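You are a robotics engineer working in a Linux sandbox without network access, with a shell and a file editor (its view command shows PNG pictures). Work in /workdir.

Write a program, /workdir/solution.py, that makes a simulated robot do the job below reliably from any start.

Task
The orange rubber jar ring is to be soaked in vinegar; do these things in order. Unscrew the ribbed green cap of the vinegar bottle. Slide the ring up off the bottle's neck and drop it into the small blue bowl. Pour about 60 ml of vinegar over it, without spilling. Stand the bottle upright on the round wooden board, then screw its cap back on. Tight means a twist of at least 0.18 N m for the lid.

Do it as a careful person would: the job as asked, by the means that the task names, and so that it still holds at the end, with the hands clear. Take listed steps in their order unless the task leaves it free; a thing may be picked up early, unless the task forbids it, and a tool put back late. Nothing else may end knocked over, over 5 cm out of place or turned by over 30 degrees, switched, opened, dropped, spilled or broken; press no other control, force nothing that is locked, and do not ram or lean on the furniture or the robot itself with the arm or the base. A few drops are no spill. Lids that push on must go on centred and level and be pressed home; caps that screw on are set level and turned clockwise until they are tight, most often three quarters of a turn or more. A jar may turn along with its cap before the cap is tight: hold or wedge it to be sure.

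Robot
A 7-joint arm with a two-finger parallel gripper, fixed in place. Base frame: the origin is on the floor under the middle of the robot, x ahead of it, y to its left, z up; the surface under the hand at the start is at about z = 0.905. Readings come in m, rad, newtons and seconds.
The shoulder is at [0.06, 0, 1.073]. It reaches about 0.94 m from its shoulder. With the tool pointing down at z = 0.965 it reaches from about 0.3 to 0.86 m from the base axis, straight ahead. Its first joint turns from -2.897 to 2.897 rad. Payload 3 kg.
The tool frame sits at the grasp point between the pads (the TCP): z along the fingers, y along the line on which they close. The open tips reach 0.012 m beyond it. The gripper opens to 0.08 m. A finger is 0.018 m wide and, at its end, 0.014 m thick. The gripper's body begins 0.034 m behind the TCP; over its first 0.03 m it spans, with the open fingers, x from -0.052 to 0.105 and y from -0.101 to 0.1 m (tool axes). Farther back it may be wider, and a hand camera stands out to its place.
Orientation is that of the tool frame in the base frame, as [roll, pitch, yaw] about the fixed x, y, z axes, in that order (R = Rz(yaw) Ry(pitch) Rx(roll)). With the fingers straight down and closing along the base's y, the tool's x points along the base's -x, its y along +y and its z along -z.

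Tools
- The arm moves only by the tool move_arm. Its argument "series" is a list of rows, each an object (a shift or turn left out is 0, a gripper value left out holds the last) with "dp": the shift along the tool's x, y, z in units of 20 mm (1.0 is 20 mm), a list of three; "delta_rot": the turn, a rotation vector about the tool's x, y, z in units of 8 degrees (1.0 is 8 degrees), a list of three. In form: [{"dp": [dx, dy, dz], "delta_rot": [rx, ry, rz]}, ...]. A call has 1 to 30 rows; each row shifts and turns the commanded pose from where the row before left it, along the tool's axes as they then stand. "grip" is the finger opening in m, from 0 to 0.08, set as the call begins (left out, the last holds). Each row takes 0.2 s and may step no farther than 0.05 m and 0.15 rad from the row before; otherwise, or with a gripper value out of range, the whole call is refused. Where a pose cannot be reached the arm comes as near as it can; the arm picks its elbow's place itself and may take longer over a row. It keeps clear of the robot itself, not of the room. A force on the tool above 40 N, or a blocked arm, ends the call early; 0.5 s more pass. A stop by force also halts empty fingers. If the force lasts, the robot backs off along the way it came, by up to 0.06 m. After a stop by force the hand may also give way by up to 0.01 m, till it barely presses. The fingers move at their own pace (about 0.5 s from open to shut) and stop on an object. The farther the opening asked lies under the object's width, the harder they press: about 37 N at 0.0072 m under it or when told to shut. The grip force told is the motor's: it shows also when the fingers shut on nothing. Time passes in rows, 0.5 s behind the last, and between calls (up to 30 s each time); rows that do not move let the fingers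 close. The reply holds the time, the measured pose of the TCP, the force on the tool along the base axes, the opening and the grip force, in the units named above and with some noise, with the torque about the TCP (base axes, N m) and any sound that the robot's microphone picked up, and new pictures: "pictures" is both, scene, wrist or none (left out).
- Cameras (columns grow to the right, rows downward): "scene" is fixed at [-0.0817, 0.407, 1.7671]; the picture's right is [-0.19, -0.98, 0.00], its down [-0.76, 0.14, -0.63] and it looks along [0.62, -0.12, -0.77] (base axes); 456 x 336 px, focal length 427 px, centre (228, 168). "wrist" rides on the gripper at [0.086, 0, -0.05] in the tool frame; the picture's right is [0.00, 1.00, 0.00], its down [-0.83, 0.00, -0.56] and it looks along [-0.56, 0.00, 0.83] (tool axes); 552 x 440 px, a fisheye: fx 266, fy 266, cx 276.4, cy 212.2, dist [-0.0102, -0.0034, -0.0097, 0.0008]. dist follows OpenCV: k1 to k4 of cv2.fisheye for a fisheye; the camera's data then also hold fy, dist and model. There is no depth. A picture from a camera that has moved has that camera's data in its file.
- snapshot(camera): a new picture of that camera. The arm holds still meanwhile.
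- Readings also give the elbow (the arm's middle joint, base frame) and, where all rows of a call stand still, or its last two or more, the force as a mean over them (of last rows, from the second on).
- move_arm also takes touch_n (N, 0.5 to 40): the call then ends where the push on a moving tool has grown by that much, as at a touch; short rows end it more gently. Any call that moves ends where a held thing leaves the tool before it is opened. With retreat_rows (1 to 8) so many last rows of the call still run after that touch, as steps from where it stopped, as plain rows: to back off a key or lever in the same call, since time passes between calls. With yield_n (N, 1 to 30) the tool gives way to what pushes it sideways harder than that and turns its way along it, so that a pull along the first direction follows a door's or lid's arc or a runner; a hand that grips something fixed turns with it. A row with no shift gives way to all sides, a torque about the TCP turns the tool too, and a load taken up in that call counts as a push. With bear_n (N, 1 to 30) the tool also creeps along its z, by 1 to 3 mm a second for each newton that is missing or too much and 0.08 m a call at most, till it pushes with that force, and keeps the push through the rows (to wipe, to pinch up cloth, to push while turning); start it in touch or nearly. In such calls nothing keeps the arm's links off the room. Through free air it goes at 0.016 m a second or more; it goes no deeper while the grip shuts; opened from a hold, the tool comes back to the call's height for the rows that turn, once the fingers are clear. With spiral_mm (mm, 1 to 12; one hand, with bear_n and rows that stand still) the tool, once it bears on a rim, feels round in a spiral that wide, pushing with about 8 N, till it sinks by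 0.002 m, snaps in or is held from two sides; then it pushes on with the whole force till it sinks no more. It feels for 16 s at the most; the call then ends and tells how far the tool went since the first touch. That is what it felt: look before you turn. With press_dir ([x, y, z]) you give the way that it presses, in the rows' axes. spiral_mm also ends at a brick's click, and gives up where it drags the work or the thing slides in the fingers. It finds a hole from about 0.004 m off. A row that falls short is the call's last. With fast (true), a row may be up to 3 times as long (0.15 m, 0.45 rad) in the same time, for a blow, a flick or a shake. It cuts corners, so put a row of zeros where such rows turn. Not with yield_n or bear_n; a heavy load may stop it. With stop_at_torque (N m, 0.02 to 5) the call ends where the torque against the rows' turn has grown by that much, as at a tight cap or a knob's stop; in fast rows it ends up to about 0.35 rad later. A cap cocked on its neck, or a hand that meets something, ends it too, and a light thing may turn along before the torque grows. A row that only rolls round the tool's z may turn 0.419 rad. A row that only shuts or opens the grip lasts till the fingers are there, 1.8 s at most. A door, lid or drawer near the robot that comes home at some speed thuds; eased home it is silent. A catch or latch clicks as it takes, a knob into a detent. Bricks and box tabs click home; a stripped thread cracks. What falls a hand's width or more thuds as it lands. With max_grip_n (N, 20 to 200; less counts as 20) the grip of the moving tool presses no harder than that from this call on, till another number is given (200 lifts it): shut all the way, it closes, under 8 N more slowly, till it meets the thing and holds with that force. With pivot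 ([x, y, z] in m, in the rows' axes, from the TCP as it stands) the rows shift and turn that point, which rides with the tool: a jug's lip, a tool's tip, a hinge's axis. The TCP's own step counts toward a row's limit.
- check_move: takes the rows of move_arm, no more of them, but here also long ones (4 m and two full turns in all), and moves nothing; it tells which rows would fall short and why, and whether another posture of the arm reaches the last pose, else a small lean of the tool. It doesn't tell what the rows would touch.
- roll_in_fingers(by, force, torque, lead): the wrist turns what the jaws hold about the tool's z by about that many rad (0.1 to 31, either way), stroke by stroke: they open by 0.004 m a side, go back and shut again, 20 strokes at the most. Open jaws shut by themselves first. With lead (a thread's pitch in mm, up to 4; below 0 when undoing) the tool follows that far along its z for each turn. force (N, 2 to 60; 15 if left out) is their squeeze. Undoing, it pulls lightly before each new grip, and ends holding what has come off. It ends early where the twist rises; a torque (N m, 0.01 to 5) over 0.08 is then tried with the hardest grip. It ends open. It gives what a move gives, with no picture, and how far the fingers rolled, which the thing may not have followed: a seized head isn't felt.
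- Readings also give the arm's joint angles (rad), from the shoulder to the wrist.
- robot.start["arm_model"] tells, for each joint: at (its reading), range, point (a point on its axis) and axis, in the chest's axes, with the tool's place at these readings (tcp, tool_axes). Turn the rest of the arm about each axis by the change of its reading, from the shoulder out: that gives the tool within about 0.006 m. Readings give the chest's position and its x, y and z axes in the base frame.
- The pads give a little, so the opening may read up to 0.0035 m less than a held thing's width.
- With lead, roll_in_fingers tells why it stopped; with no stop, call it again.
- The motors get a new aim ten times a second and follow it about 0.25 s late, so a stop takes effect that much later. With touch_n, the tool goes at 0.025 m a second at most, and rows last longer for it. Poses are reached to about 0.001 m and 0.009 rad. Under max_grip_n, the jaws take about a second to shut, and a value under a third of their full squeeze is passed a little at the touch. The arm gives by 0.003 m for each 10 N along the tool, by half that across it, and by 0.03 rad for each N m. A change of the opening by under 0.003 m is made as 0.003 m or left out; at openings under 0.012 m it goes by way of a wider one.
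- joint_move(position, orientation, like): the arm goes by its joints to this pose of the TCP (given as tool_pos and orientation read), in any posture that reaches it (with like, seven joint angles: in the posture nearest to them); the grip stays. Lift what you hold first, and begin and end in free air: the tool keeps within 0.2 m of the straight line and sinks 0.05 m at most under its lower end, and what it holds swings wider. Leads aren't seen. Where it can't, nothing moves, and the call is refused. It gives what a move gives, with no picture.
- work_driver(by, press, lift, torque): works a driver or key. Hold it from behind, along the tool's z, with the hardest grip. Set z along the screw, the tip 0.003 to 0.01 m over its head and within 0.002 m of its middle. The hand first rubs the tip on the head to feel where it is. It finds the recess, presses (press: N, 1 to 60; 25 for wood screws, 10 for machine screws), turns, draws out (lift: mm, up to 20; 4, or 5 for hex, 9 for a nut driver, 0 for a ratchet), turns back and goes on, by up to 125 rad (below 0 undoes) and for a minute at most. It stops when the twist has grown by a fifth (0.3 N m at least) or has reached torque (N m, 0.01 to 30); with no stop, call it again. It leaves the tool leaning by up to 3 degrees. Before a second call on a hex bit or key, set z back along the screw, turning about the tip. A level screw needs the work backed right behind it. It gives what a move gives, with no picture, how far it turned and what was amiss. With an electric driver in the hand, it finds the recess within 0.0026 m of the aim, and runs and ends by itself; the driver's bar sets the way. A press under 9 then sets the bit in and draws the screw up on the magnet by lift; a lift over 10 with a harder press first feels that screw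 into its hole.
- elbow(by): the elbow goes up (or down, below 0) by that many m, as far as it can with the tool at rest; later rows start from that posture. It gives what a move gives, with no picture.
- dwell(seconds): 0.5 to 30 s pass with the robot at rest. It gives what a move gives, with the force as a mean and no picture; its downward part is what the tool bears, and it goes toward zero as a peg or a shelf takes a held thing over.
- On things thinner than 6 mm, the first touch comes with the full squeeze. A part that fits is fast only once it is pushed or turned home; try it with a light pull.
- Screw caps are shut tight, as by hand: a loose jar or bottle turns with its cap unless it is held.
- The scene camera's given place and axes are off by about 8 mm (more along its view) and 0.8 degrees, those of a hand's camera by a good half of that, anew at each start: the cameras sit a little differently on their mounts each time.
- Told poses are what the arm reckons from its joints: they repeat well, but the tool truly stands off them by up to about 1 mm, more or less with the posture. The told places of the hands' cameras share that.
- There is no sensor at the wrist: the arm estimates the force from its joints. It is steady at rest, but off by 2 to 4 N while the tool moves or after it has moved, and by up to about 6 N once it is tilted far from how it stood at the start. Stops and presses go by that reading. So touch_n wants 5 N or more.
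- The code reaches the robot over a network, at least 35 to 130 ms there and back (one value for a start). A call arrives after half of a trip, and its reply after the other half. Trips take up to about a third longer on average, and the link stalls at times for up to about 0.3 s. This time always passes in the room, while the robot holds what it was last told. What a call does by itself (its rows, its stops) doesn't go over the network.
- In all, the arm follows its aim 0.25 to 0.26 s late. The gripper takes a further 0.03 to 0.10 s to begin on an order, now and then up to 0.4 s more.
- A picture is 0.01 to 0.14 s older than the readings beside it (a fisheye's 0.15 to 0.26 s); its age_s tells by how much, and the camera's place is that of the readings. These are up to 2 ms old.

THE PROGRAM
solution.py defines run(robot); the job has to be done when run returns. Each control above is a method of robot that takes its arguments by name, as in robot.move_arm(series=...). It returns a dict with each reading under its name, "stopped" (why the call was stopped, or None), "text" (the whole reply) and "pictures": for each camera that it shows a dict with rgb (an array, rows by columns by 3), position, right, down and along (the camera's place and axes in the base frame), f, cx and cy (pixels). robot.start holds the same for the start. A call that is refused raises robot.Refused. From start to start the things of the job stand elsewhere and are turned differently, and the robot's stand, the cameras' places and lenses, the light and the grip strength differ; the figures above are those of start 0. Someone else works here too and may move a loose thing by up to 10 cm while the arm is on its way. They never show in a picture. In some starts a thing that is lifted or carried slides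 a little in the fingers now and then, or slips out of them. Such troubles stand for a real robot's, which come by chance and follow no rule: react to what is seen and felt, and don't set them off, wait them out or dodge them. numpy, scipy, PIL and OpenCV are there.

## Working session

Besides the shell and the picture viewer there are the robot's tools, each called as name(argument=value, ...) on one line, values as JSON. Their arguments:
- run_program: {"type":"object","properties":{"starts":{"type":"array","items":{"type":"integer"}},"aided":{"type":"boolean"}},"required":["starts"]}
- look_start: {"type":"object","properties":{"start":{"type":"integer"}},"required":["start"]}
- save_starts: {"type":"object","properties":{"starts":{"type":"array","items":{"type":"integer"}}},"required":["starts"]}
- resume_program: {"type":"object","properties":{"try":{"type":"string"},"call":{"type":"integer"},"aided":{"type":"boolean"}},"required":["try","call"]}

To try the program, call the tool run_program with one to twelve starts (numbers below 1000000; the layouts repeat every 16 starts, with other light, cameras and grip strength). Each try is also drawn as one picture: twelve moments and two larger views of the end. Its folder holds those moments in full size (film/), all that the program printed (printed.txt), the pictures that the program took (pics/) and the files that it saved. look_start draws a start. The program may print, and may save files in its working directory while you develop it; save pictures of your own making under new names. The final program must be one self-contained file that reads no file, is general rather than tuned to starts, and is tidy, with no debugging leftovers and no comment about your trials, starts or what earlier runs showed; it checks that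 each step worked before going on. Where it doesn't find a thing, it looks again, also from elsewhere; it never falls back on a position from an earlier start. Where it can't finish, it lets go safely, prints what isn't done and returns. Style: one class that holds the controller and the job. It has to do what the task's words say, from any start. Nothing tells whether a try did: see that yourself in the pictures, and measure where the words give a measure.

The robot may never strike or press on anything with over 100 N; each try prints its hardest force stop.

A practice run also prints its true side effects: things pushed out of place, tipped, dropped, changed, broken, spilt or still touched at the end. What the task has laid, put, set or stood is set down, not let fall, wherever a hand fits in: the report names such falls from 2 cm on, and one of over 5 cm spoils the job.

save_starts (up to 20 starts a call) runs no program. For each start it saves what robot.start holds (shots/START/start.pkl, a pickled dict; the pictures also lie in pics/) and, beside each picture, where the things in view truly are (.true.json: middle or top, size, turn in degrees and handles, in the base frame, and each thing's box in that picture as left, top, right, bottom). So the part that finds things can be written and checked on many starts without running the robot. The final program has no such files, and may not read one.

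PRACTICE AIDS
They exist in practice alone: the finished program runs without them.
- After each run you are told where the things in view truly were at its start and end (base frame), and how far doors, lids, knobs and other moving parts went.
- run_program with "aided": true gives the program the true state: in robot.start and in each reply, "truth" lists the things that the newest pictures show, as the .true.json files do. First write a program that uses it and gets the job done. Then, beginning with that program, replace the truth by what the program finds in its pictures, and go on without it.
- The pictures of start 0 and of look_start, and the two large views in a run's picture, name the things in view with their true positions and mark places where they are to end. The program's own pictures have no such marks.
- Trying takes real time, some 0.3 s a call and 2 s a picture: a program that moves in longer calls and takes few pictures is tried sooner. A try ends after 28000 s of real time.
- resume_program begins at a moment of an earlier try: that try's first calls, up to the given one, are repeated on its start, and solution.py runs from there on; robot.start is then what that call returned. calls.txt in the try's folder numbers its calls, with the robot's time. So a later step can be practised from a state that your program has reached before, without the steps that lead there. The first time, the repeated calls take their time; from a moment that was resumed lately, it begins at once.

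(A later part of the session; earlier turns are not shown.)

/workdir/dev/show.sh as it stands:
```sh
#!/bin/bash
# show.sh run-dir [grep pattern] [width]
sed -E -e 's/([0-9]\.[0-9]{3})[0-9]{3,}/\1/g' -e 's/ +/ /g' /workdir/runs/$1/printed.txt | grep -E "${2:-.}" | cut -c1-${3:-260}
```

```bash
cd /workdir; dev/show.sh 032_start51 . 400 | sed -E 's/con\[[^]]*\] y-?[0-9]+ t[0-9]+//; s/ rub.*//' | cut -c1-200
```

```text
[0] 167.2s >> recover [ 0.34 0.28 0.41 2.11 -0.97 1. -0.97] | p [0.5394 0.3117 0.9445] F [-1.9, 0.5, 3.3] w 0.0 23.9  lid[0.501, 0.348, 0.914] y-80 t180
[6] 173.5s >> seek_cap [ 0.37 0.18 0.46 2.09 -0.85 1.11 -1.05] | p [0.5159 0.3357 1.0066] F [-1.2, 0.1, 0.2] w 0.08 0.1  lid[0.501, 0.348, 0.914] y-80 t180
 [10] spot cap w n1 reach 0.015 score 0.00 err [ 26.6 -46.2] [0.5276 0.3018 0.9062]
 [10] spot cap w n1 reach 0.130 score 1.51 err [-3.4 2.4] [0.4976 0.3504 0.9062]
 [12] spot cap w n1 reach 0.015 score 1.49 err [ 1. -1.6] [0.502 0.3464 0.9062]
[12] 183.3s cap spans 31.0 32.196 90 | p [0.4148 0.328 1.0063] F [0.7, 1.2, 0.6] w 0.08 0.1  lid[0.501, 0.348, 0.914] y-80 t180
[15] 189.3s probed False [ -0.3866 0.4495 -16.4685] | p [0.5138 0.3015 0.9277] F [-1.4, 0.0, -0.1] w 0.08 0.0  lid[0.501, 0.348, 0.914] y-80 t180
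[16] 190.9s >> roll_over [ 0.57 0.13 0.02 2.2 -0. 0.82 -2.82] | p [0.5145 0.301 0.9658] F [-0.1, 0.1, -1.7] w 0.08 0.1  lid[0.501, 0.348, 0.914] y-80 t180
[25] 207.5s rolled | p [0.5026 0.3464 0.9336] F [0.0, 1.2, -1.8] w 0.0306 31.0  lid[0.496, 0.353, 0.934] y-116 t104
 [30] spot cap w n1 reach 0.015 score 1.42 err [ 0.2 -0.8] [0.5002 0.3482 0.9062]
[30] 214.2s cap spans 20.153 33.498 135 | p [0.4191 0.3242 1.0057] F [0.4, -0.5, 0.3] w 0.0796 0.1  lid[0.5, 0.349, 0.921] y-135 t90
[30] 214.2s >> roll_over [ 0.76 -0.1 -0.02 2.37 -0. 0.88 -2.66] | p [0.4191 0.3242 1.0057] F [0.4, -0.5, 0.3] w 0.0796 0.1  lid[0.5, 0.349, 0.921] y-135 t90
[38] 229.6s rolled | p [0.5004 0.349 0.9341] F [0.4, 0.9, -0.3] w 0.0308 30.5  lid[0.499, 0.351, 0.934] y172 t14
 [43] spot cap w n1 reach 0.015 score 1.60 err [ 0.3 -0.5] [0.5103 0.3365 0.9062]
 [43] spot cap w n1 reach 0.130 score 1.60 err [ 0.4 -1.1] [0.5104 0.3359 0.9062]
 [45] spot cap w n1 reach 0.015 score 1.60 err [ 0.1 -0.7] [0.5101 0.3363 0.9062]
[45] 238.8s cap spans 29.5 30.883 90 | p [0.4271 0.313 1.0055] F [-1.2, -1.3, 0.4] w 0.08 0.0  lid[0.51, 0.337, 0.914] y170 t0
[48] 245.4s probed True [ 0.2717 0.2579 -9.2685] | p [0.5225 0.2912 0.9349] F [-1.5, -2.1, -2.0] w 0.08 0.1  lid[0.51, 0.337, 0.914] y170 t0
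 [50] spot cap w n1 reach 0.015 score 1.60 err [-2.4 -0.4] [0.5076 0.3366 0.9062]
True
[50] 247.3s end | p [0.5221 0.2905 0.9661] F [-0.9, -0.7, 1.7] w 0.08 0.1  lid[0.51, 0.337, 0.914] y170 t0
 [52] spot cap w n1 reach 0.015 score 1.60 err [ 0.3 -0.7] [0.5103 0.3363 0.9062]
[52] 249.6s >> roll_over [ 0.7 -0.11 0. 2.38 0. 0.88 -2.69] | p [0.4245 0.3145 1.0063] F [-0.8, 0.1, 2.2] w 0.08 0.0  lid[0.51, 0.337, 0.914] y170 t0
[60] 267.9s rolled | p [0.5104 0.3372 0.9338] F [-1.5, -0.1, -1.6] w 0.0306 30.8  lid[0.506, 0.345, 0.932] y-162 t76
[62] 271.0s >> seek_cap [ 1.16 0.22 -0.68 2.1 0.82 1.07 -2.1 ] | p [0.5099 0.3367 0.9851] F [0.6, -0.2, -0.5] w 0.0366 0.1  lid[0.525, 0.313, 0.914] y-114 t180
 [66] spot cap w n1 reach 0.015 score 0.91 err [-1.4 8.5] [0.5236 0.3215 0.9062]
 [66] spot cap w n1 reach 0.130 score 1.39 err [ 1.8 -3.4] [0.5268 0.3096 0.9062]
 [68] spot cap w n1 reach 0.015 score 1.37 err [-0. -1.1] [0.525 0.3119 0.9062]
[68] 278.4s cap spans 31.0 31.909 90 | p [0.4412 0.3096 1.0061] F [0.5, -0.2, -1.0] w 0.0798 0.0  lid[0.525, 0.313, 0.914] y-114 t180
[71] 283.8s probed False [ 0.4293 0.5449 -16.4685] | p [0.5254 0.2654 0.9277] F [-0.8, 0.6, 0.5] w 0.0798 0.1  lid[0.525, 0.313, 0.914] y-114 t180
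[72] 284.6s >> roll_over [ 0.55 0.1 -0.03 2.24 0.01 0.81 -2.63] | p [0.5249 0.2651 0.9664] F [-0.5, 1.4, -0.4] w 0.0798 0.0  lid[0.525, 0.313, 0.914] y-114 t180
[81] 301.4s rolled | p [0.5252 0.3115 0.9341] F [1.0, 1.6, 0.1] w 0.0304 30.9  lid[0.521, 0.32, 0.933] y-140 t104
 [86] spot cap w n1 reach 0.015 score 1.43 err [-0.3 -2.2] [0.5197 0.3238 0.9062]
 [86] spot cap w n1 reach 0.130 score 1.43 err [-0.2 -1. ] [0.5198 0.325 0.9062]
[86] 308.2s cap spans 31.466 32.472 225 | p [0.4392 0.3116 1.0063] F [-0.4, -1.5, -0.9] w 0.0798 0.1  lid[0.52, 0.326, 0.914] y-117 t180
[89] 313.7s probed False [ 0.3107 -0.0086 -16.2685] | p [0.5201 0.278 0.9279] F [-1.5, 0.3, -0.2] w 0.0798 0.1  lid[0.52, 0.326, 0.914] y-117 t180
[90] 314.6s >> roll_over [ 0.51 0.1 0.03 2.23 0. 0.81 -2.6 ] | p [0.5201 0.2782 0.9673] F [-0.2, -0.8, -0.5] w 0.0798 0.1  lid[0.52, 0.326, 0.914] y-117 t180
[98] 333.1s rolled | p [0.52 0.3257 0.9331] F [-0.1, 1.9, -0.6] w 0.0306 31.5  lid[0.516, 0.333, 0.932] y-141 t104
 [103] spot cap w n1 reach 0.015 score 1.35 err [-0.3 -6.6] [0.5157 0.3394 0.9062]
 [103] spot cap w n1 reach 0.130 score 1.45 err [-0.4 0.6] [0.5156 0.3466 0.9062]
 [105] spot cap w n1 reach 0.015 score 1.45 err [ 1.1 -1.6] [0.5171 0.3444 0.9062]
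[105] 342.9s cap spans 31.466 32.032 225 | p [0.4324 0.3249 1.0065] F [1.3, -0.3, -0.9] w 0.0798 0.1  lid[0.516, 0.346, 0.914] y-144 t180
[109] 349.1s probed False [ -0.8594 0.3437 -16.9685] | p [0.5284 0.2993 0.9272] F [-0.5, 0.8, 1.3] w 0.0798 0.2  lid[0.516, 0.346, 0.914] y-144 t180
[110] 349.9s >> roll_over [ 0.54 0.16 0.03 2.16 -0.01 0.83 -2.83] | p [0.5286 0.2988 0.9655] F [1.8, 0.3, -2.4] w 0.0798 0.0  lid[0.516, 0.346, 0.914] y-144 t180
[118] 367.9s rolled | p [0.5173 0.3448 0.9333] F [0.1, -0.4, 0.1] w 0.0306 30.9  lid[0.513, 0.353, 0.933] y-149 t104
 [123] spot cap w n1 reach 0.015 score 1.35 err [ 2.2 -1.8] [0.5042 0.3562 0.9062]
 [123] spot cap w n1 reach 0.130 score 1.37 err [-1.4 0.8] [0.5006 0.3588 0.9062]
 [125] spot cap w n1 reach 0.015 score 1.41 err [-0.2 -1.9] [0.5018 0.3561 0.9062]
[125] 377.2s cap spans 31.0 32.267 90 | p [0.4179 0.3367 1.0064] F [-1.5, -0.5, 0.7] w 0.08 0.0  lid[0.502, 0.358, 0.914] y-119 t180
[129] 383.4s probed False [ -0.083 0.5859 -17.1685] | p [0.5139 0.3113 0.927 ] F [-0.6, 0.0, -0.6] w 0.08 0.0  lid[0.502, 0.358, 0.914] y-119 t180
[130] 384.3s >> roll_over [ 0.55 0.14 0.05 2.18 -0.01 0.82 -2.79] | p [0.5135 0.311 0.9658] F [-0.1, 0.3, 0.7] w 0.08 0.1  lid[0.502, 0.358, 0.914] y-119 t180
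[138] 401.2s rolled | p [0.501 0.3558 0.9332] F [0.5, 1.4, -0.2] w 0.0308 30.5  lid[0.494, 0.36, 0.932] y-120 t104
 [143] spot cap w n1 reach 0.015 score 1.42 err [ 0.4 -0.5] [0.4974 0.3555 0.9062]
[143] 408.3s cap spans 20.571 33.59 150 | p [0.4181 0.3338 1.0058] F [0.1, -0.4, 0.2] w 0.0798 0.0  lid[0.497, 0.356, 0.921] y-121 t90
[143] 408.3s >> roll_over [ 0.67 -0.09 0.08 2.36 0.01 0.87 -2.66] | p [0.4181 0.3338 1.0058] F [0.1, -0.4, 0.2] w 0.0798 0.0  lid[0.497, 0.356, 0.921] y-121 t90
[152] 425.2s rolled | p [0.4978 0.3556 0.9335] F [-0.2, 0.4, -0.5] w 0.0308 31.5  lid[0.496, 0.357, 0.934] y-127 t14
 [157] spot cap w n1 reach 0.015 score 1.60 err [-2.4 1. ] [0.5106 0.343 0.9062]
 [157] spot cap w n1 reach 0.130 score 1.60 err [ 0.4 -0.7] [0.5134 0.3413 0.9062]
 [159] spot cap w n1 reach 0.015 score 1.60 err [ 0.1 -0.3] [0.5131 0.3417 0.9062]
[159] 434.5s cap spans 29.5 30.5 90 | p [0.43 0.3189 1.0057] F [-1.0, 0.8, -0.7] w 0.0798 0.1  lid[0.513, 0.342, 0.914] y-128 t0
[163] 440.2s probed True [ 0.9322 0.3784 -9.5685] | p [0.5262 0.2967 0.9346] F [-0.7, -0.5, 3.4] w 0.0798 0.0  lid[0.513, 0.343, 0.914] y-128 t0
 [165] spot cap w n1 reach 0.015 score 1.60 err [-2.2 -0.6] [0.5108 0.3424 0.9062]
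True
[165] 442.0s end | p [0.5238 0.2956 0.9662] F [0.2, -1.2, 0.5] w 0.0798 0.0  lid[0.513, 0.343, 0.914] y-128 t0
 [167] spot cap w n1 reach 0.015 score 1.60 err [ 0.3 -1. ] [0.5133 0.342 0.9062]
[167] 444.5s >> roll_over [ 0.61 -0.1 0.1 2.36 0.02 0.87 -2.7 ] | p [0.4277 0.32 1.0052] F [-0.5, 0.3, 0.0] w 0.0798 0.1  lid[0.513, 0.343, 0.914] y-128 t0
[176] 462.1s rolled | p [0.5135 0.3422 0.9336] F [-1.0, 1.9, -0.8] w 0.0308 30.7  lid[0.509, 0.35, 0.932] y-144 t76
[178] 465.0s >> seek_cap [ 1.07 0.22 -0.59 2.08 0.8 1.06 -2.08] | p [0.5131 0.3422 0.9854] F [2.0, 0.1, -2.6] w 0.0368 0.1  lid[0.52, 0.317, 0.914] y179 t180
 [182] spot cap w n1 reach 0.015 score 0.87 err [ 0.2 10.1] [0.5202 0.3271 0.9062]
 [182] spot cap w n1 reach 0.130 score 1.46 err [ 1.1 -2.5] [0.5211 0.3145 0.9062]
 [184] spot cap w n1 reach 0.015 score 1.44 err [ 0.7 -0.3] [0.5207 0.3167 0.9062]
[184] 472.4s cap spans 31.0 31.977 90 | p [0.4382 0.292 1.0057] F [-2.0, 0.1, -0.4] w 0.0796 0.1  lid[0.52, 0.317, 0.914] y179 t180
[188] 479.2s probed False [ 0.3223 -0.4233 -16.6685] | p [0.5332 0.2709 0.9275] F [0.2, 0.9, 0.3] w 0.0796 0.0  lid[0.52, 0.317, 0.914] y179 t180
[189] 480.8s >> roll_over [ 0.53 0.13 -0.01 2.2 0. 0.82 -2.88] | p [0.5332 0.2711 0.9665] F [1.0, 1.7, -0.1] w 0.0796 0.0  lid[0.52, 0.317, 0.914] y179 t180
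[197] 496.8s rolled | p [0.5207 0.3163 0.9331] F [1.2, 2.3, -0.5] w 0.0306 31.4  lid[0.517, 0.324, 0.931] y-159 t104
 [202] spot cap w n1 reach 0.015 score 1.43 err [-0.4 -0.4] [0.5216 0.3196 0.9062]
[202] 503.6s cap spans 20.905 34.045 120 | p [0.4346 0.3167 1.0057] F [-1.1, -0.3, 1.8] w 0.08 0.1  lid[0.522, 0.32, 0.921] y-149 t90
[202] 503.6s >> roll_over [ 0.64 -0.09 0.07 2.35 0.01 0.88 -2.44] | p [0.4346 0.3167 1.0057] F [-1.1, -0.3, 1.8] w 0.08 0.1  lid[0.522, 0.32, 0.921] y-149 t90
[210] 521.0s rolled | p [0.5216 0.3203 0.9335] F [0.3, 0.4, -0.8] w 0.0306 30.8  lid[0.521, 0.321, 0.934] y-86 t14
 [215] spot cap w n1 reach 0.015 score 1.60 err [0.2 0.8] [0.5312 0.3068 0.9062]
 [215] spot cap w n1 reach 0.130 score 1.60 err [ 0.3 -0.9] [0.5313 0.3051 0.9062]
 [217] spot cap w n1 reach 0.015 score 1.60 err [-0.2 -0.2] [0.5308 0.3058 0.9062]
[217] 530.9s cap spans 29.0 30.245 90 | p [0.4451 0.3049 1.0055] F [0.2, 1.5, 0.1] w 0.08 0.0  lid[0.531, 0.306, 0.914] y-91 t0
[221] 536.7s probed True [ 0.5722 0.0081 -9.4685] | p [0.5314 0.2588 0.9347] F [-0.6, -1.3, 0.4] w 0.08 0.1  lid[0.531, 0.306, 0.914] y-91 t0
 [223] spot cap w n1 reach 0.015 score 1.53 err [-1.1 0.7] [0.5299 0.3067 0.9062]
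True
[223] 538.5s end | p [0.5307 0.2588 0.9659] F [0.4, -0.5, -2.0] w 0.08 0.0  lid[0.531, 0.306, 0.914] y-91 t0
cpu 5
```

```bash
cd /workdir; wc -l src/*.py; cat dev/build.sh; cat src/a_head.py src/b_motion.py
```

```text
  160 src/a_head.py
  125 src/b_motion.py
  157 src/c_plan.py
  144 src/d1_camera.py
   64 src/d2_things.py
  194 src/d3_find.py
  544 src/e_job.py
    3 src/f_tail.py
   95 src/z_dev.py
 1486 total
#!/bin/bash
# build.sh [extra]   (env ASSIST=1 lets the truth stand in where vision fails)
cd /workdir/src
{ cat a_head.py b_motion.py c_plan.py d[0-9]_*.py e_job.py f_tail.py; echo "ASSIST=${ASSIST:-0}"; echo "STEPS='survey search recover let_go unscrew put_down fetch_ring pick_ring drop_ring ring_in_bowl take_bottle pour stand_bottle take_cap seat_cap recap seek_cap roll_over'.split()"; cat $1 z_dev.py; } > ../solution.py
python3 -m py_compile ../solution.py
"""Soaks a jar ring in vinegar.

The robot unscrews the bottle's cap, slides the ring off the neck into the bowl, pours 60 ml over it,
stands the bottle on the board and screws the cap back on. Lengths are in metres, angles in radians.
"""
import itertools

import cv2
import numpy as np
from scipy.optimize import least_squares
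from scipy.spatial import cKDTree
from scipy.spatial.transform import Rotation

UP = np.array([0.0, 0.0, 1.0])
DEG = np.pi / 180
OUTWARD = np.array([[np.cos(k * 5 * DEG), np.sin(k * 5 * DEG), 0.0] for k in range(72)])

# The things of the job. Heights count from what the thing stands on.
TABLE_GUESS = 0.905
BOTTLE_R, BOTTLE_H, SHOULDER_H = 0.033, 0.233, 0.175
BAND_R, BAND_SEAT = 0.0152, 0.216       # the green band that stays on the neck
CAP_R, CAP_H, CAP_SEAT = 0.016, 0.018, 0.218
RING_R, RING_HOLE_R, RING_SEAT = 0.030, 0.023, 0.1725
BOWL_R, BOWL_H = 0.065, 0.066
BOARD_R, BOARD_H = 0.075, 0.014

# Vinegar in the bottle: its level, the inner radius there, its amount in ml, and the tilt at which it begins to run.
LEVELS = np.array([(0.02, 0.0305, 48, 95.0), (0.06, 0.0305, 165, 88.9), (0.1, 0.0305, 282, 84.6),
                   (0.13, 0.0305, 369, 80.7), (0.14, 0.028, 395, 79.2), (0.15, 0.0255, 417, 77.5),
                   (0.16, 0.0224, 435, 75.7), (0.17, 0.0193, 449, 73.9), (0.19, 0.013, 466, 70.5)]).T
LEVELS[3] *= DEG

# Vinegar in the bowl: its amount in ml, the radius and height of its edge, and how much it yellows the bowl's floor.
FILLS = np.array([(0, 0.0, 0.009, 0.0), (3, 0.026, 0.012, 0.07), (15, 0.0345, 0.0166, 0.22), (35, 0.0404, 0.0212, 0.33),
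                  (58, 0.0441, 0.0255, 0.43), (74, 0.0464, 0.0281, 0.5), (98, 0.049, 0.0315, 0.59),
                  (141, 0.0518, 0.0371, 0.75)]).T

# The hand as spheres in the tool frame: x, y, z, radius.
FINGER_SPHERES = [(0, y, z, 0.012) for y in (-0.047, 0.047) for z in (0.0, -0.02)]
HAND_SPHERES = [(0, y, -0.068, 0.035) for y in (-0.068, -0.025, 0.025, 0.068)] + [
    (0.045, 0, -0.07, 0.033), (0.083, 0, -0.062, 0.027), (0, 0, -0.13, 0.055), (0, 0, -0.19, 0.055),
    (0, 0, -0.25, 0.055)]

# Round parts: the tint that shows them, the slope of a faint edge, and whether the tint rises outward at each radius.
GREEN, BLUE, LIGHT = 0, 1, 2
CIRCLES = {
    'ring': (GREEN, 25.0, {RING_R: 1, RING_HOLE_R: -1}),
    'bowl': (BLUE, 12.0, {BOWL_R + 0.001: -1}),
    'board': (LIGHT, 10.0, {BOARD_R: -1}),
}

ENOUGH = {'cap': 0.5, 'ring': 0.35, 'band': 0.48, 'bowl': 0.42, 'board': 0.3}   # the least fit that counts as seen

GRASP_H = 0.115         # where the fingers take the bottle's body
GRASP_BACK = 0.003      # how far short of the bottle's axis they stay
BY_FACES = np.array([0.0, 0.0, 0.033])      # the ring's middle in the tool frame, its wall held from the side
BY_EDGES = np.array([0.0, 0.0265, 0.0105])  # the same, its wall held from above
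THREAD_RISE = 0.003     # how far the cap rises on its thread
HARD, GENTLE = 33.5, 12.0   # presses on the cap in N; the hard one keeps the bottle's foot from turning
STIFFNESS = 4500.0      # N per m, no less than the arm's
LEANS = ((0, 0, 200), (10, 180, 140), (18, 180, 130), (18, 180, 100), (30, 0, 100), (38, 0, 100), (38, 0, 80),
         (45, 0, 80), (45, 0, 60), (45, 0, 45))     # ways to hold the cap: tilt, roll and stroke in degrees
LEAST_WIDTH = {'cap': 0.014, 'ring': 0.0008, 'bottle': 0.05}
WANTED_ML = 60.0
READY_TIP, LAST_TIP = 60 * DEG, LEVELS[3, 0]


def turn(vector):
    """The rotation matrix of a rotation vector."""
    return Rotation.from_rotvec(vector).as_matrix()


def unturn(matrix):
    """The rotation vector of a rotation matrix."""
    return Rotation.from_matrix(matrix).as_rotvec()


def way(heading):
    """The level unit vector with this heading."""
    return np.array([np.cos(heading), np.sin(heading), 0.0])


def attitude(heading, tilt, roll=0.0):
    """Tool axes whose z leans by tilt from straight down toward heading; at roll 0 the camera is on top."""
    z = way(heading) * np.sin(tilt) - UP * np.cos(tilt)
    x = way(heading) * np.cos(tilt) + UP * np.sin(tilt)
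    return np.column_stack([x, np.cross(z, x), z]) @ turn([0, 0, roll])


def cap_hold(tilt):
    """How high over the cap's lower edge a hand of this tilt takes it, so that the fingertips stay above that edge."""
    return 0.012 * np.cos(tilt) + 0.009 * np.sin(tilt) + 0.0025


def running_tip(amount):
    """The tilt at which a bottle that holds so many ml begins to run."""
    return np.interp(amount, LEVELS[2], LEVELS[3])


def roll_pitch_yaw(matrix):
    """Angles about the fixed axes, well defined also for a level tool."""
    yaw = np.arctan2(matrix[1, 0], matrix[0, 0]) if np.hypot(matrix[0, 0], matrix[1, 0]) > 1e-6 else 0.0
    rest = turn([0, 0, -yaw]) @ matrix
    return [float(np.arctan2(-rest[1, 2], rest[1, 1])), float(np.arctan2(-rest[2, 0], rest[0, 0])), float(yaw)]


def between(start, end, step, swing):
    """The poses after start on the straight way to end, at most step and swing apart."""
    (p0, r0), (p1, r1) = start, end
    spin = unturn(r0.T @ r1)
    count = max(1, int(np.ceil(max(np.linalg.norm(p1 - p0) / step, np.linalg.norm(spin) / swing) - 1e-9)))
    return [(p0 + (p1 - p0) * k / count, r0 @ turn(spin * k / count)) for k in range(1, count + 1)]


def at(place, height):
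    """The point at this height over a place."""
    return np.array([place[0], place[1], height])


def level_grid(middle, reach, cell):
    """A square of points round middle, x growing with the rows and y with the columns."""
    steps = np.arange(-round(reach / cell), round(reach / cell) + 1) * cell
    return middle + np.stack(np.meshgrid(steps, steps, [0.0], indexing='ij'), -1)[:, :, 0]


def level_hit(origins, rays, height):
    """Where rays meet the level plane at this height."""
    return origins + rays * ((height - origins[..., 2]) / rays[..., 2])[..., None]


def ramp(values, zero, one):
    return np.clip((values - zero) / (one - zero), 0, 1)


def blur(image, sigma):
    return cv2.GaussianBlur(image, (0, 0), sigma)


def apart(a, b):
    """The level distance between two places."""
    return float(np.hypot(a[0] - b[0], a[1] - b[1]))


def shifted(lines, count):
    """Each line's values so many places farther out."""
    return lines[:, np.clip(np.arange(lines.shape[1]) + count, 0, lines.shape[1] - 1)]


def peak(values, scores, reach):
    """The middle of the highest peak of the scores."""
    weight = np.maximum(scores - 0.75 * scores.max(), 1e-12) * (np.abs(values - values[scores.argmax()]) < reach)
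    return weight @ values / weight.sum()


def green_edge(colours, tints, cell):
    """Along each line, how much like the outer edge of something green each place is."""
    step, gap = max(1, round(0.0004 / cell)), max(1, round(0.0013 / cell))
    change = np.linalg.norm(shifted(colours, step) - shifted(colours, -step), axis=2)
    change *= np.clip((shifted(tints[..., 0], -gap) - shifted(tints[..., 0], gap) - 0.1) / 0.25, 0, 1)
    return change / np.maximum(change.max(1, keepdims=True), 10)


def cap_like(tints):
    """How much each pixel looks like the green cap or its dark inside."""
    green, dark = tints[..., GREEN], ramp(tints[..., LIGHT], -1.5, -1.8)
    return np.maximum(ramp(green, 0.25, 0.5), ramp(green, 0.1, 0.2) * dark) * ramp(tints[..., BLUE], 0.7, 0.5)


def band_like(green, toward_eye, cell):
    """How well the near half of a thin green circle fits at each place of a level map, and what share of it shows."""
    toward_eye = toward_eye[..., :2] / (np.linalg.norm(toward_eye[..., :2], axis=2, keepdims=True) + 1e-9)
    fit = seen = 0.0
    for out in OUTWARD[::3, :2]:
        inner, line, outer = (cv2.warpAffine(green, np.column_stack([np.eye(2), -out[::-1] * radius / cell]), green.shape)
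                              for radius in (0.0108, 0.0148, 0.0188))
        ridge, weight = line - np.maximum(inner, outer), ramp(toward_eye @ out, -0.3, 0.1) / 12
        fit, seen = fit + weight * np.nan_to_num(ramp(ridge, 0.03, 0.17)), seen + weight * np.isfinite(ridge)
    return fit, seen


class Job:
    """The controller and the job. A step that goes wrong raises RuntimeError and is taken up again."""

    def __init__(self, robot):
        self.robot = robot
        self.load_arm(robot.start)
        self.note(robot.start)
        self.aim = (self.p, self.r)     # the pose last commanded
        self.table = TABLE_GUESS
        self.mount = np.zeros(6)        # how far the wrist camera sits off its told pose
        self.scene_error = np.zeros(3)  # how far off the scene camera sees things on the table
        self.wood = {}                  # the tints of wood, for each camera
        self.place = {}                 # where the foot of each thing was last seen
        self.bare = np.empty((0, 3))    # places on the bare table
        self.tall = None                # places where other things rise high over it
        self.marks = ('cap', 'ring')    # the parts by which the bottle is known now
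        self.held = None
        self.lean = None                # how the hand takes the cap: tilt, roll, stroke
        self.swung = 0.0                # how much of the stroke is used up
        self.fallen = set()             # what has left the fingers and has not been seen to since
        self.ring_at = BY_FACES
        self.dry_tint = None            # the tint of the bowl's floor before the pour
        self.full = None                # how many ml the bottle held before the pour
        self.tip = None                 # how far the bottle has been tipped

    # ------------------------------------------------------------------ moving

    def note(self, reply):
        self.reply = reply
        self.p = np.array(reply['tool_pos'])
        self.r = Rotation.from_euler('xyz', reply['orientation']).as_matrix()
        self.q = np.array(reply['joint angles'])
        self.width = reply['grip_width']
        return reply

    def check_stop(self, stop):
        """Raises where a move was cut short or has lost what the hand held."""
        name = self.held
        lost = name and ('left the tool' in stop or self.width < LEAST_WIDTH[name])
        if lost:
            self.held = None
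            self.mark(name, self.p)
            self.fallen.add(name)
        if lost or stop:
            raise RuntimeError(f'the {name} left the fingers' if lost else f'the arm was stopped: {stop}')

    def follow(self, poses, **options):
        """Runs the tool through these poses, a row for each, and tells whether it got to the last one."""
        for first in range(0, len(poses), 30):
            rows = []
            for p, r in poses[first:first + 30]:
                rows.append({'dp': (self.aim[1].T @ (p - self.aim[0]) / 0.02).tolist(),
                             'delta_rot': (unturn(self.aim[1].T @ r) / (8 * DEG)).tolist()})
                self.aim = (p, r)
            reply = self.note(self.robot.move_arm(series=rows, **options))
            stop = reply['stopped'] or ('out of reach' if 'out of reach' in reply['text'] else '')
            if 'as much as was asked' in stop:
                self.aim = (self.p, self.aim[1])
                return False
            self.check_stop(stop)
        return True

    def go(self, *poses, step=0.04, swing=0.14, **options):
        """Goes through poses that may lie far apart, on straight lines."""
        return self.follow([pose for a, b in zip((self.aim, *poses), poses) for pose in between(a, b, step, swing)],
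                           **options)

    def shift(self, vector, **options):
        return self.go((self.aim[0] + vector, self.aim[1]), **options)

    def go_exactly(self, pose):
        """Goes to a pose in free air and takes up what the arm is left short of it."""
        self.go(pose, step=0.02)
        if np.linalg.norm(self.p - pose[0]) > 0.0006:
            self.aim = (self.p, self.aim[1])
            self.go(pose, step=0.02)

    def lower(self, depth, newtons=6, step=0.0015):
        """Goes slowly down, this far at most, and tells whether it ended at a touch."""
        return not self.shift(-depth * UP, step=step, touch_n=newtons)

    def sink_to(self, pose):
        """Goes over a pose and down to it, where nothing should be in the way."""
        self.go((at(pose[0], self.aim[0][2]), pose[1]))
        if self.lower(self.aim[0][2] - pose[0][2], 8, 0.005):
            raise RuntimeError('the hand met something on its way down')

    def grip(self, opening):
        self.follow([self.aim], grip=opening)
        return self.width

    def travel(self, paths, meant=()):
        """Goes to the first pose of the best of these paths and gives its index, or None if none will do."""
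        chosen = self.choose(paths, meant)
        if chosen is None:
            return None
        index, route = chosen
        ps, rs, _, _ = self.forward(route)
        ps[-1], rs[-1] = paths[index][0]
        for q, p, r in zip(route, ps, rs):
            self.note(self.robot.joint_move(position=p.tolist(), orientation=roll_pitch_yaw(r), like=q.tolist()))
            self.aim = (p, r)
            self.check_stop(self.reply['stopped'] or '')
        return index
```

```bash
cd /workdir; cat src/c_plan.py src/d1_camera.py
```

```text
    # ------------------------------------------------------------------ kinematics and planning

    def load_arm(self, start):
        model, chest = start['arm_model'], np.array(start['chest position'])
        self.rest = np.array(model['at'])
        self.limits = np.array(model['range']).T
        self.pivots = np.array(model['point']) + chest
        self.axes = np.array(model['axis']) / np.linalg.norm(model['axis'], axis=1)[:, None]
        self.rest_p = np.array(model['tcp']) + chest
        self.rest_r = turn(unturn(np.array(model['tool_axes']).T))
        self.shoulder = self.pivots[1]

    def bearing(self, place):
        return np.arctan2(place[1] - self.shoulder[1], place[0] - self.shoulder[0])

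    def forward(self, q):
        """Tool positions, tool axes, joint points and joint axes for a stack of postures."""
        rot, shift = np.tile(np.eye(3), (len(q), 1, 1)), np.zeros((len(q), 3))
        points, axes = np.empty((len(q), 7, 3)), np.empty((len(q), 7, 3))
        for i in range(7):
            points[:, i], axes[:, i] = rot @ self.pivots[i] + shift, rot @ self.axes[i]
            cross = np.cross(np.eye(3), self.axes[i])
            angle = (q[:, i] - self.rest[i])[:, None, None]
            rot = rot @ (np.eye(3) + np.sin(angle) * cross + (1 - np.cos(angle)) * (cross @ cross))
            shift = points[:, i] - rot @ self.pivots[i]
        return rot @ self.rest_p + shift, rot @ self.rest_r, points, axes

    def solve(self, q, p, r, rounds):
        """Least-change inverse kinematics for a stack of poses: postures, errors left and dexterity."""
        for k in range(rounds + 1):
            now_p, now_r, points, axes = self.forward(q)
            error = np.concatenate([p - now_p, 0.3 * unturn(r @ now_r.transpose(0, 2, 1))], 1)
            jacobian = np.concatenate([np.cross(axes, now_p[:, None] - points), 0.3 * axes], 2)
            square = jacobian.transpose(0, 2, 1) @ jacobian
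            if k < rounds:
                change = (jacobian @ np.linalg.solve(square + 1e-4 * np.eye(6), error[..., None]))[..., 0]
                change *= np.minimum(1, 0.5 / (np.abs(change).max(1, keepdims=True) + 1e-9))
                q = np.clip(q + change, *self.limits)
        return q, np.linalg.norm(error, axis=1), np.sqrt(np.abs(np.linalg.eigvalsh(square)[:, 0]))

    def obstacles(self):
        """What stands on the table, as named upright cylinders: place, radius, top."""
        shapes = {'bottle': [(BOTTLE_R, SHOULDER_H), (CAP_R, CAP_SEAT + CAP_H)], 'bowl': [(BOWL_R, BOWL_H)],
                  'board': [(BOARD_R, BOARD_H)], 'cap': [(CAP_R, CAP_H)], 'ring': []}
        return [(name, place, radius, place[2] + height) for name, place in self.place.items() if name != self.held
                for radius, height in shapes[name]]

    def held_spheres(self):
        if self.held == 'bottle':
            return ([(h - GRASP_H, 0, GRASP_BACK, BOTTLE_R) for h in (0.03, 0.07, 0.11, 0.14)]
                    + [(h - GRASP_H, 0, GRASP_BACK, 0.02) for h in (0.18, 0.22)])
        return {'cap': [(0, 0, 0.004, 0.02)], 'ring': [(*self.ring_at, RING_R)]}.get(self.held, [])

    def clearance(self, q, meant=()):
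        """The least gap of arm, hand and held thing for a stack of postures.

        The hand may come close to what is named in meant; the arm never may.
        """
        p, r, points, axes = self.forward(q)
        tips = np.array(FINGER_SPHERES + self.held_spheres())
        hand = np.vstack([tips, HAND_SPHERES])
        elbow, wrist = points[:, 3], points[:, 4]
        arm = np.stack([elbow, (elbow + wrist) / 2, wrist + 0.05 * axes[:, 5], wrist - 0.05 * axes[:, 5]], 1)
        centres = np.concatenate([p[:, None] + hand[:, :3] @ r.transpose(0, 2, 1), arm], 1)
        radii = np.concatenate([hand[:, 3], [0.09, 0.075, 0.068, 0.068]])
        gaps = centres[..., 2] - radii - self.table
        if 'table' in meant:
            gaps[:, :len(tips)] = 1.0
        for name, place, radius, top in self.obstacles():
            side = np.linalg.norm(centres[..., :2] - place[:2], axis=-1) - radius
            gap = np.hypot(np.maximum(side, 0), np.maximum(centres[..., 2] - top, 0)) - radii
            if name in meant:
                gap[:, :len(tips) + 6] = 1.0
            gaps = np.minimum(gaps, gap)
        if self.tall is not None:
            # Stereo places these less surely, so they make a way dear long before they bar it.
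            gap = self.tall.query(centres)[0] - radii - 0.015
            gaps = np.minimum(gaps, 0.012 + np.maximum(0.5 * gap, 0.1 * gap))
        return gaps.min(1)

    def seeds(self, place):
        bearing = self.bearing(place)
        return np.array([self.q] + [[bearing - 0.5 * swivel, 0.4, swivel, 1.6, forearm, 1.4, hand]
                                    for swivel in (-0.8, 0.0, 0.8) for forearm in (-1.4, 0.0, 1.4)
                                    for hand in (-2.6, -0.8, 1.0)])

    def rate(self, paths, meant=()):
        """Ranks the ways to run through any of these equally long lists of poses.

        Gives (cost, index of the path, first posture, last posture), cheapest first.
        """
        seeds = self.seeds(paths[0][0][0])
        ps = np.array([[p for p, _ in path] for path in paths])
        rs = np.array([[r for _, r in path] for path in paths])
        index = np.repeat(np.arange(len(paths)), len(seeds))
        first, error, _ = self.solve(np.tile(seeds, (len(paths), 1)), ps[index, 0], rs[index, 0], 16)
        keep = error < 1e-3
        first, index = first[keep], index[keep]
        q, cost = first, np.zeros(len(first))
        for k in range(ps.shape[1]):
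            if not len(q):
                return []
            q, error, dexterity = self.solve(q, ps[index, k], rs[index, k], 3)
            room = np.minimum(q - self.limits[0], self.limits[1] - q)
            room[:, 3] = np.minimum(room[:, 3], q[:, 3] - 0.5)
            gap = self.clearance(q, meant)
            elbow = self.forward(q)[2][:, 3, 2] - self.shoulder[2]
            cost = np.maximum(cost, 2 * np.exp(-room / 0.15).sum(1) + 3 * np.exp(-np.maximum(gap, 0) / 0.02)
                              + 0.04 / (dexterity + 1e-3) + 0.5 * np.exp(-elbow / 0.1) + 3 * np.maximum(0, -0.3 - q[:, 1]))
            keep = (error < 1e-3) & (room.min(1) > 0.08) & (gap > 0.008) & (q[:, 1] > -0.75) & (elbow > 0.05)
            q, first, index, cost = q[keep], first[keep], index[keep], cost[keep]
        return [(cost[i], index[i], first[i], q[i]) for i in np.argsort(cost)]

    def raised(self, q, rise):
        """The posture near q that holds the tool so much higher and a little nearer."""
        p, r, _, _ = self.forward(q[None])
        return self.solve(q[None], p + rise * (UP - 0.3 * way(self.bearing(p[0]))), r, 8)[0][0]

    def leg(self, start, goal, least_gap):
        """The stops of a clear move by the joints from start to goal, or None."""
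        line = np.linspace(start, goal, 25)
        ps, rs, _, _ = self.forward(line)
        if self.clearance(line).min() < least_gap or (self.held == 'bottle' and rs[:, 2, 0].min() < np.cos(20 * DEG)):
            return None
        for stops in ([24], [12, 24], [6, 12, 18, 24]):
            parts = [ps[a:b + 1] for a, b in zip([0] + stops, stops)]
            if all(np.linalg.norm(part - np.linspace(part[0], part[-1], len(part)), axis=1).max() < 0.15
                   and part[:, 2].min() > min(part[0, 2], part[-1, 2]) - 0.035 for part in parts):
                return list(line[stops])
        return None

    def route(self, start, goal):
        """Postures that lead from start to goal clear of everything, going higher where they must, or None."""
        least_gap = min(0.03, self.clearance(np.array([start, goal])).min() - 0.003)
        for rises in ({}, {0.5: 0.1}, {0: 0.2}, {1: 0.2}, {0.5: 0.22}, {0: 0.2, 1: 0.2},
                      {0: 0.2, 0.5: 0.3, 1: 0.2}):
            vias = [self.raised(start + share * (goal - start), rise) for share, rise in rises.items()]
            legs = [self.leg(a, b, least_gap) for a, b in zip([start] + vias, vias + [goal])]
            if all(legs):
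                return np.array(sum(legs, []))
        return None

    def choose(self, paths, meant=()):
        """The best path that the arm can get to from where it is: its index and the route, or None.

        With the open bottle in the hand the forearm cannot roll over to the other side.
        """
        reluctance = 0.3 if self.held == 'bottle' else 0.1
        ranked = [(cost + reluctance * np.abs(first - self.q).max(), index, first)
                  for cost, index, first, _ in self.rate(paths, meant)
                  if self.held != 'bottle' or first[4] * self.q[4] > 0]
        for _, index, first in sorted(ranked, key=lambda item: item[0])[:60]:
            route = self.route(self.q, first)
            if route is not None:
                return index, route
        return None


    # ------------------------------------------------------------------ cameras

    def look(self):
        """A new picture of the wrist camera, taken once the arm has settled."""
        self.follow([self.aim] * 2, pictures='wrist')
        return self.tagged(self.reply['pictures']['wrist'])

    def tagged(self, picture):
        """A wrist picture together with the hand's state, which tells what the hand hides in it."""
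        return dict(picture, hand=(self.p, self.r, self.width))

    def eye(self, picture, mount=None):
        """Where a picture's camera stands, and its axes as rows."""
        place, axes = np.array(picture['position']), np.array([picture['right'], picture['down'], picture['along']])
        if 'hand' not in picture:
            return place, axes
        mount = self.mount if mount is None else mount
        return place + mount[:3] @ axes, turn(mount[3:6]) @ axes

    def pixels(self, picture, points):
        """Where points show in a picture, and whether they are in view and not behind the hand."""
        place, axes = self.eye(picture)
        x, y, z = np.moveaxis((points - place) @ axes.T, -1, 0)
        if picture.get('model') == 'fisheye':
            off = np.hypot(x, y) + 1e-12
            angle = np.arctan2(off, z)
            scale = angle * np.polyval([*picture['dist'][::-1], 1], angle ** 2) / off
            seen = angle < 1.02
        else:
            scale, seen = 1 / np.maximum(z, 1e-3), z > 0
        u, v = picture['cx'] + picture['f'] * scale * x, picture['cy'] + picture.get('fy', picture['f']) * scale * y
        rows, columns = picture['rgb'].shape[:2]
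        seen &= (u > 1) & (u < columns - 2) & (v > 1) & (v < rows - 2)
        if 'hand' in picture:
            p, r, width = picture['hand']
            origin, ray = (place - p) @ r, (points - place) @ r
            share = -origin[0] / np.minimum(ray[..., 0], -1e-6)
            side, ahead = np.abs(origin[1] + share * ray[..., 1]) - width / 2, origin[2] + share * ray[..., 2]
            seen &= ~((share < 1.1) & ((ahead < -0.022) | ((ahead < 0.022) & (side > -0.006) & (side < 0.036))))
        return u.astype(np.float32), v.astype(np.float32), seen

    def sample(self, picture, points, image=None):
        """The colours (or the values of an image made from the picture) at a grid of points, and which are seen."""
        u, v, seen = self.pixels(picture, points)
        image = picture['rgb'].astype(np.float32) if image is None else image
        return cv2.remap(image, u, v, cv2.INTER_LINEAR, borderMode=cv2.BORDER_REPLICATE), seen

    def grain(self, picture, grid):
        """The fine pattern of what lies on a level grid, and where it is seen steeply enough."""
        grey, seen = self.sample(picture, grid, np.log(picture['rgb'].mean(2, dtype=np.float32) + 10))
        ray = grid - self.eye(picture)[0]
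        seen &= np.hypot(ray[..., 0], ray[..., 1]) < -1.3 * ray[..., 2]
        fine = blur(grey, 1.0) - blur(grey, 4.0)
        return fine / np.sqrt(blur(fine ** 2, 8.0) + 0.006 ** 2), seen

    def matches(self, pictures, middle, reach):
        """Patches of the table that two of the pictures share: their indices, the two places and the sharpness."""
        cell, half = 0.0016, 14
        grid = level_grid(at(middle, self.table), 0.36, cell)
        slack = int(reach / cell) + 1
        grains = [self.grain(picture, grid) for picture in pictures]
        inner = [cv2.erode(seen.astype(np.uint8), np.ones((2 * half + 3,) * 2), borderValue=0) for _, seen in grains]
        stations = range(half + slack, len(grid) - half - slack, 22)
        found = []
        for a, b in itertools.combinations(range(len(pictures)), 2):
            for i, j in itertools.product(stations, stations):
                if not (inner[a][i, j] and inner[b][i, j]):
                    continue
                patch = grains[a][0][i - half:i + half + 1, j - half:j + half + 1]
                wide = half + slack
                fit = cv2.matchTemplate(grains[b][0][i - wide:i + wide + 1, j - wide:j + wide + 1], patch,
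                                        cv2.TM_CCOEFF_NORMED)
                row, column = np.unravel_index(fit.argmax(), fit.shape)
                if fit[row, column] < 0.7 or not (0 < row < 2 * slack and 0 < column < 2 * slack):
                    continue
                n = fit[row - 1:row + 2, column - 1:column + 2].astype(float)
                skew = (n[0, 2] + n[2, 0] - n[0, 0] - n[2, 2]) / 4
                bend = np.array([[2 * n[1, 1] - n[0, 1] - n[2, 1], skew], [skew, 2 * n[1, 1] - n[1, 0] - n[1, 2]]])
                bend += 1e-3 * np.eye(2)
                if np.linalg.eigvalsh(bend)[0] > 1e-3:
                    rest = np.linalg.solve(bend, [n[2, 1] - n[0, 1], n[1, 2] - n[1, 0]]) / 2
                    shift = (np.array([row, column]) - slack + np.clip(rest, -1, 1)) * cell
                    found.append((a, b, grid[i, j], grid[i, j] + [*shift, 0], np.linalg.cholesky(bend / 0.2)))
        return found

    def calibrate(self, pictures, middle):
        """Finds how the wrist camera sits, and the table's height, by making the table's grain agree between views.

        Gives the places where it agrees, which are bare table, or None if they are too few.
        """
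        usual, spread = np.append(np.zeros(6), TABLE_GUESS), np.array([0.008] * 3 + [0.01] * 4)
        for reach, scales in ((0.035, (0.006, 0.003, 0.0015)), (0.008, (0.001, 0.0006, 0.0006))):
            found = self.matches(pictures, middle, reach)
            if len(found) < 60:
                return None
            a, b, first, second, sharpness = (np.array(column) for column in zip(*found))
            places, axes = (np.array(column) for column in zip(*map(self.eye, pictures)))
            sight = np.einsum('nij,nj->ni', axes[a], first - places[a])

            def misfit(x):
                """How far each patch, carried from its first view to its second, lands from where it was found."""
                new_places, new_axes = (np.array(column) for column in zip(*(self.eye(each, x) for each in pictures)))
                spot = level_hit(new_places[a], np.einsum('nij,ni->nj', new_axes[a], sight), x[6])
                ray = np.einsum('nij,nj->ni', (axes.transpose(0, 2, 1) @ new_axes)[b], spot - new_places[b])
                return np.einsum('nij,ni->nj', sharpness, (level_hit(places[b], ray, self.table) - second)[:, :2])

            x = np.append(self.mount, self.table)
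            for scale in scales:
                weight = 0.3 / np.hypot(scale, np.linalg.norm(misfit(x), axis=1, keepdims=True) ** 2 / scale)
                x = least_squares(lambda x: np.append(weight * misfit(x), (x - usual) / spread), x, x_scale=spread,
                                  max_nfev=3).x
            agree = np.linalg.norm(misfit(x), axis=1) < 0.001
            self.mount, self.table = x[:6], x[6]
        return first[agree] if agree.sum() >= 50 else None

    def tall_things(self, pictures):
        """Places where something rises high over the table, by stereo along a row of side-looking pictures."""
        greys = [np.log(picture['rgb'].mean(2, dtype=np.float32) + 10) for picture in pictures]
        nearness = np.arange(0.2, 5.0, 0.09)
        found = []
        for k in range(len(pictures) - 1):
            place = (self.eye(pictures[k])[0] + self.eye(pictures[k + 1])[0]) / 2
            along = self.eye(pictures[k])[1][2] + self.eye(pictures[k + 1])[1][2]
            rise, heading = np.meshgrid(np.arange(-0.6, 0.27, 0.005), np.arange(-0.6, 0.6, 0.005), indexing='ij')
            heading += np.arctan2(along[1], along[0])
            rays = np.dstack([np.cos(heading), np.sin(heading), rise])
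            fits = []
            for near in nearness:
                (a, seen_a), (b, seen_b) = (self.sample(pictures[i], place + rays / near, greys[i]) for i in (k, k + 1))
                a, b = np.gradient(a, axis=1), np.gradient(b, axis=1)
                fits.append(2 * blur(a * b * (seen_a & seen_b), 2.5) / (blur(a * a + b * b, 2.5) + 0.03 ** 2))
            fits = np.array(fits)
            best = fits.argmax(0)
            rival = np.where(np.abs(np.arange(len(nearness))[:, None, None] - best) > 3, fits, 0).max(0)
            found.append((place + rays / nearness[best][..., None])[(fits.max(0) > 0.7) & (fits.max(0) > rival + 0.25)])
        points = np.concatenate(found)
        points = points[(points[:, 2] > self.table + 0.12) & (np.linalg.norm(points - self.shoulder, axis=1) < 1.2)]
        cells, counts = np.unique(np.rint(points / 0.03), axis=0, return_counts=True)
        cells = cells[counts >= 12] * 0.03
        for place, radius in ((self.place['bottle'], 0.09), (pictures[0]['hand'][0], 0.25)):
            cells = cells[np.linalg.norm(cells[:, :2] - place[:2], axis=1) > radius]
        cells = cells[(np.linalg.norm(cells[:, None] - cells, axis=2) < 0.075).sum(1) >= 4]
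        return cKDTree(cells) if len(cells) else None
```

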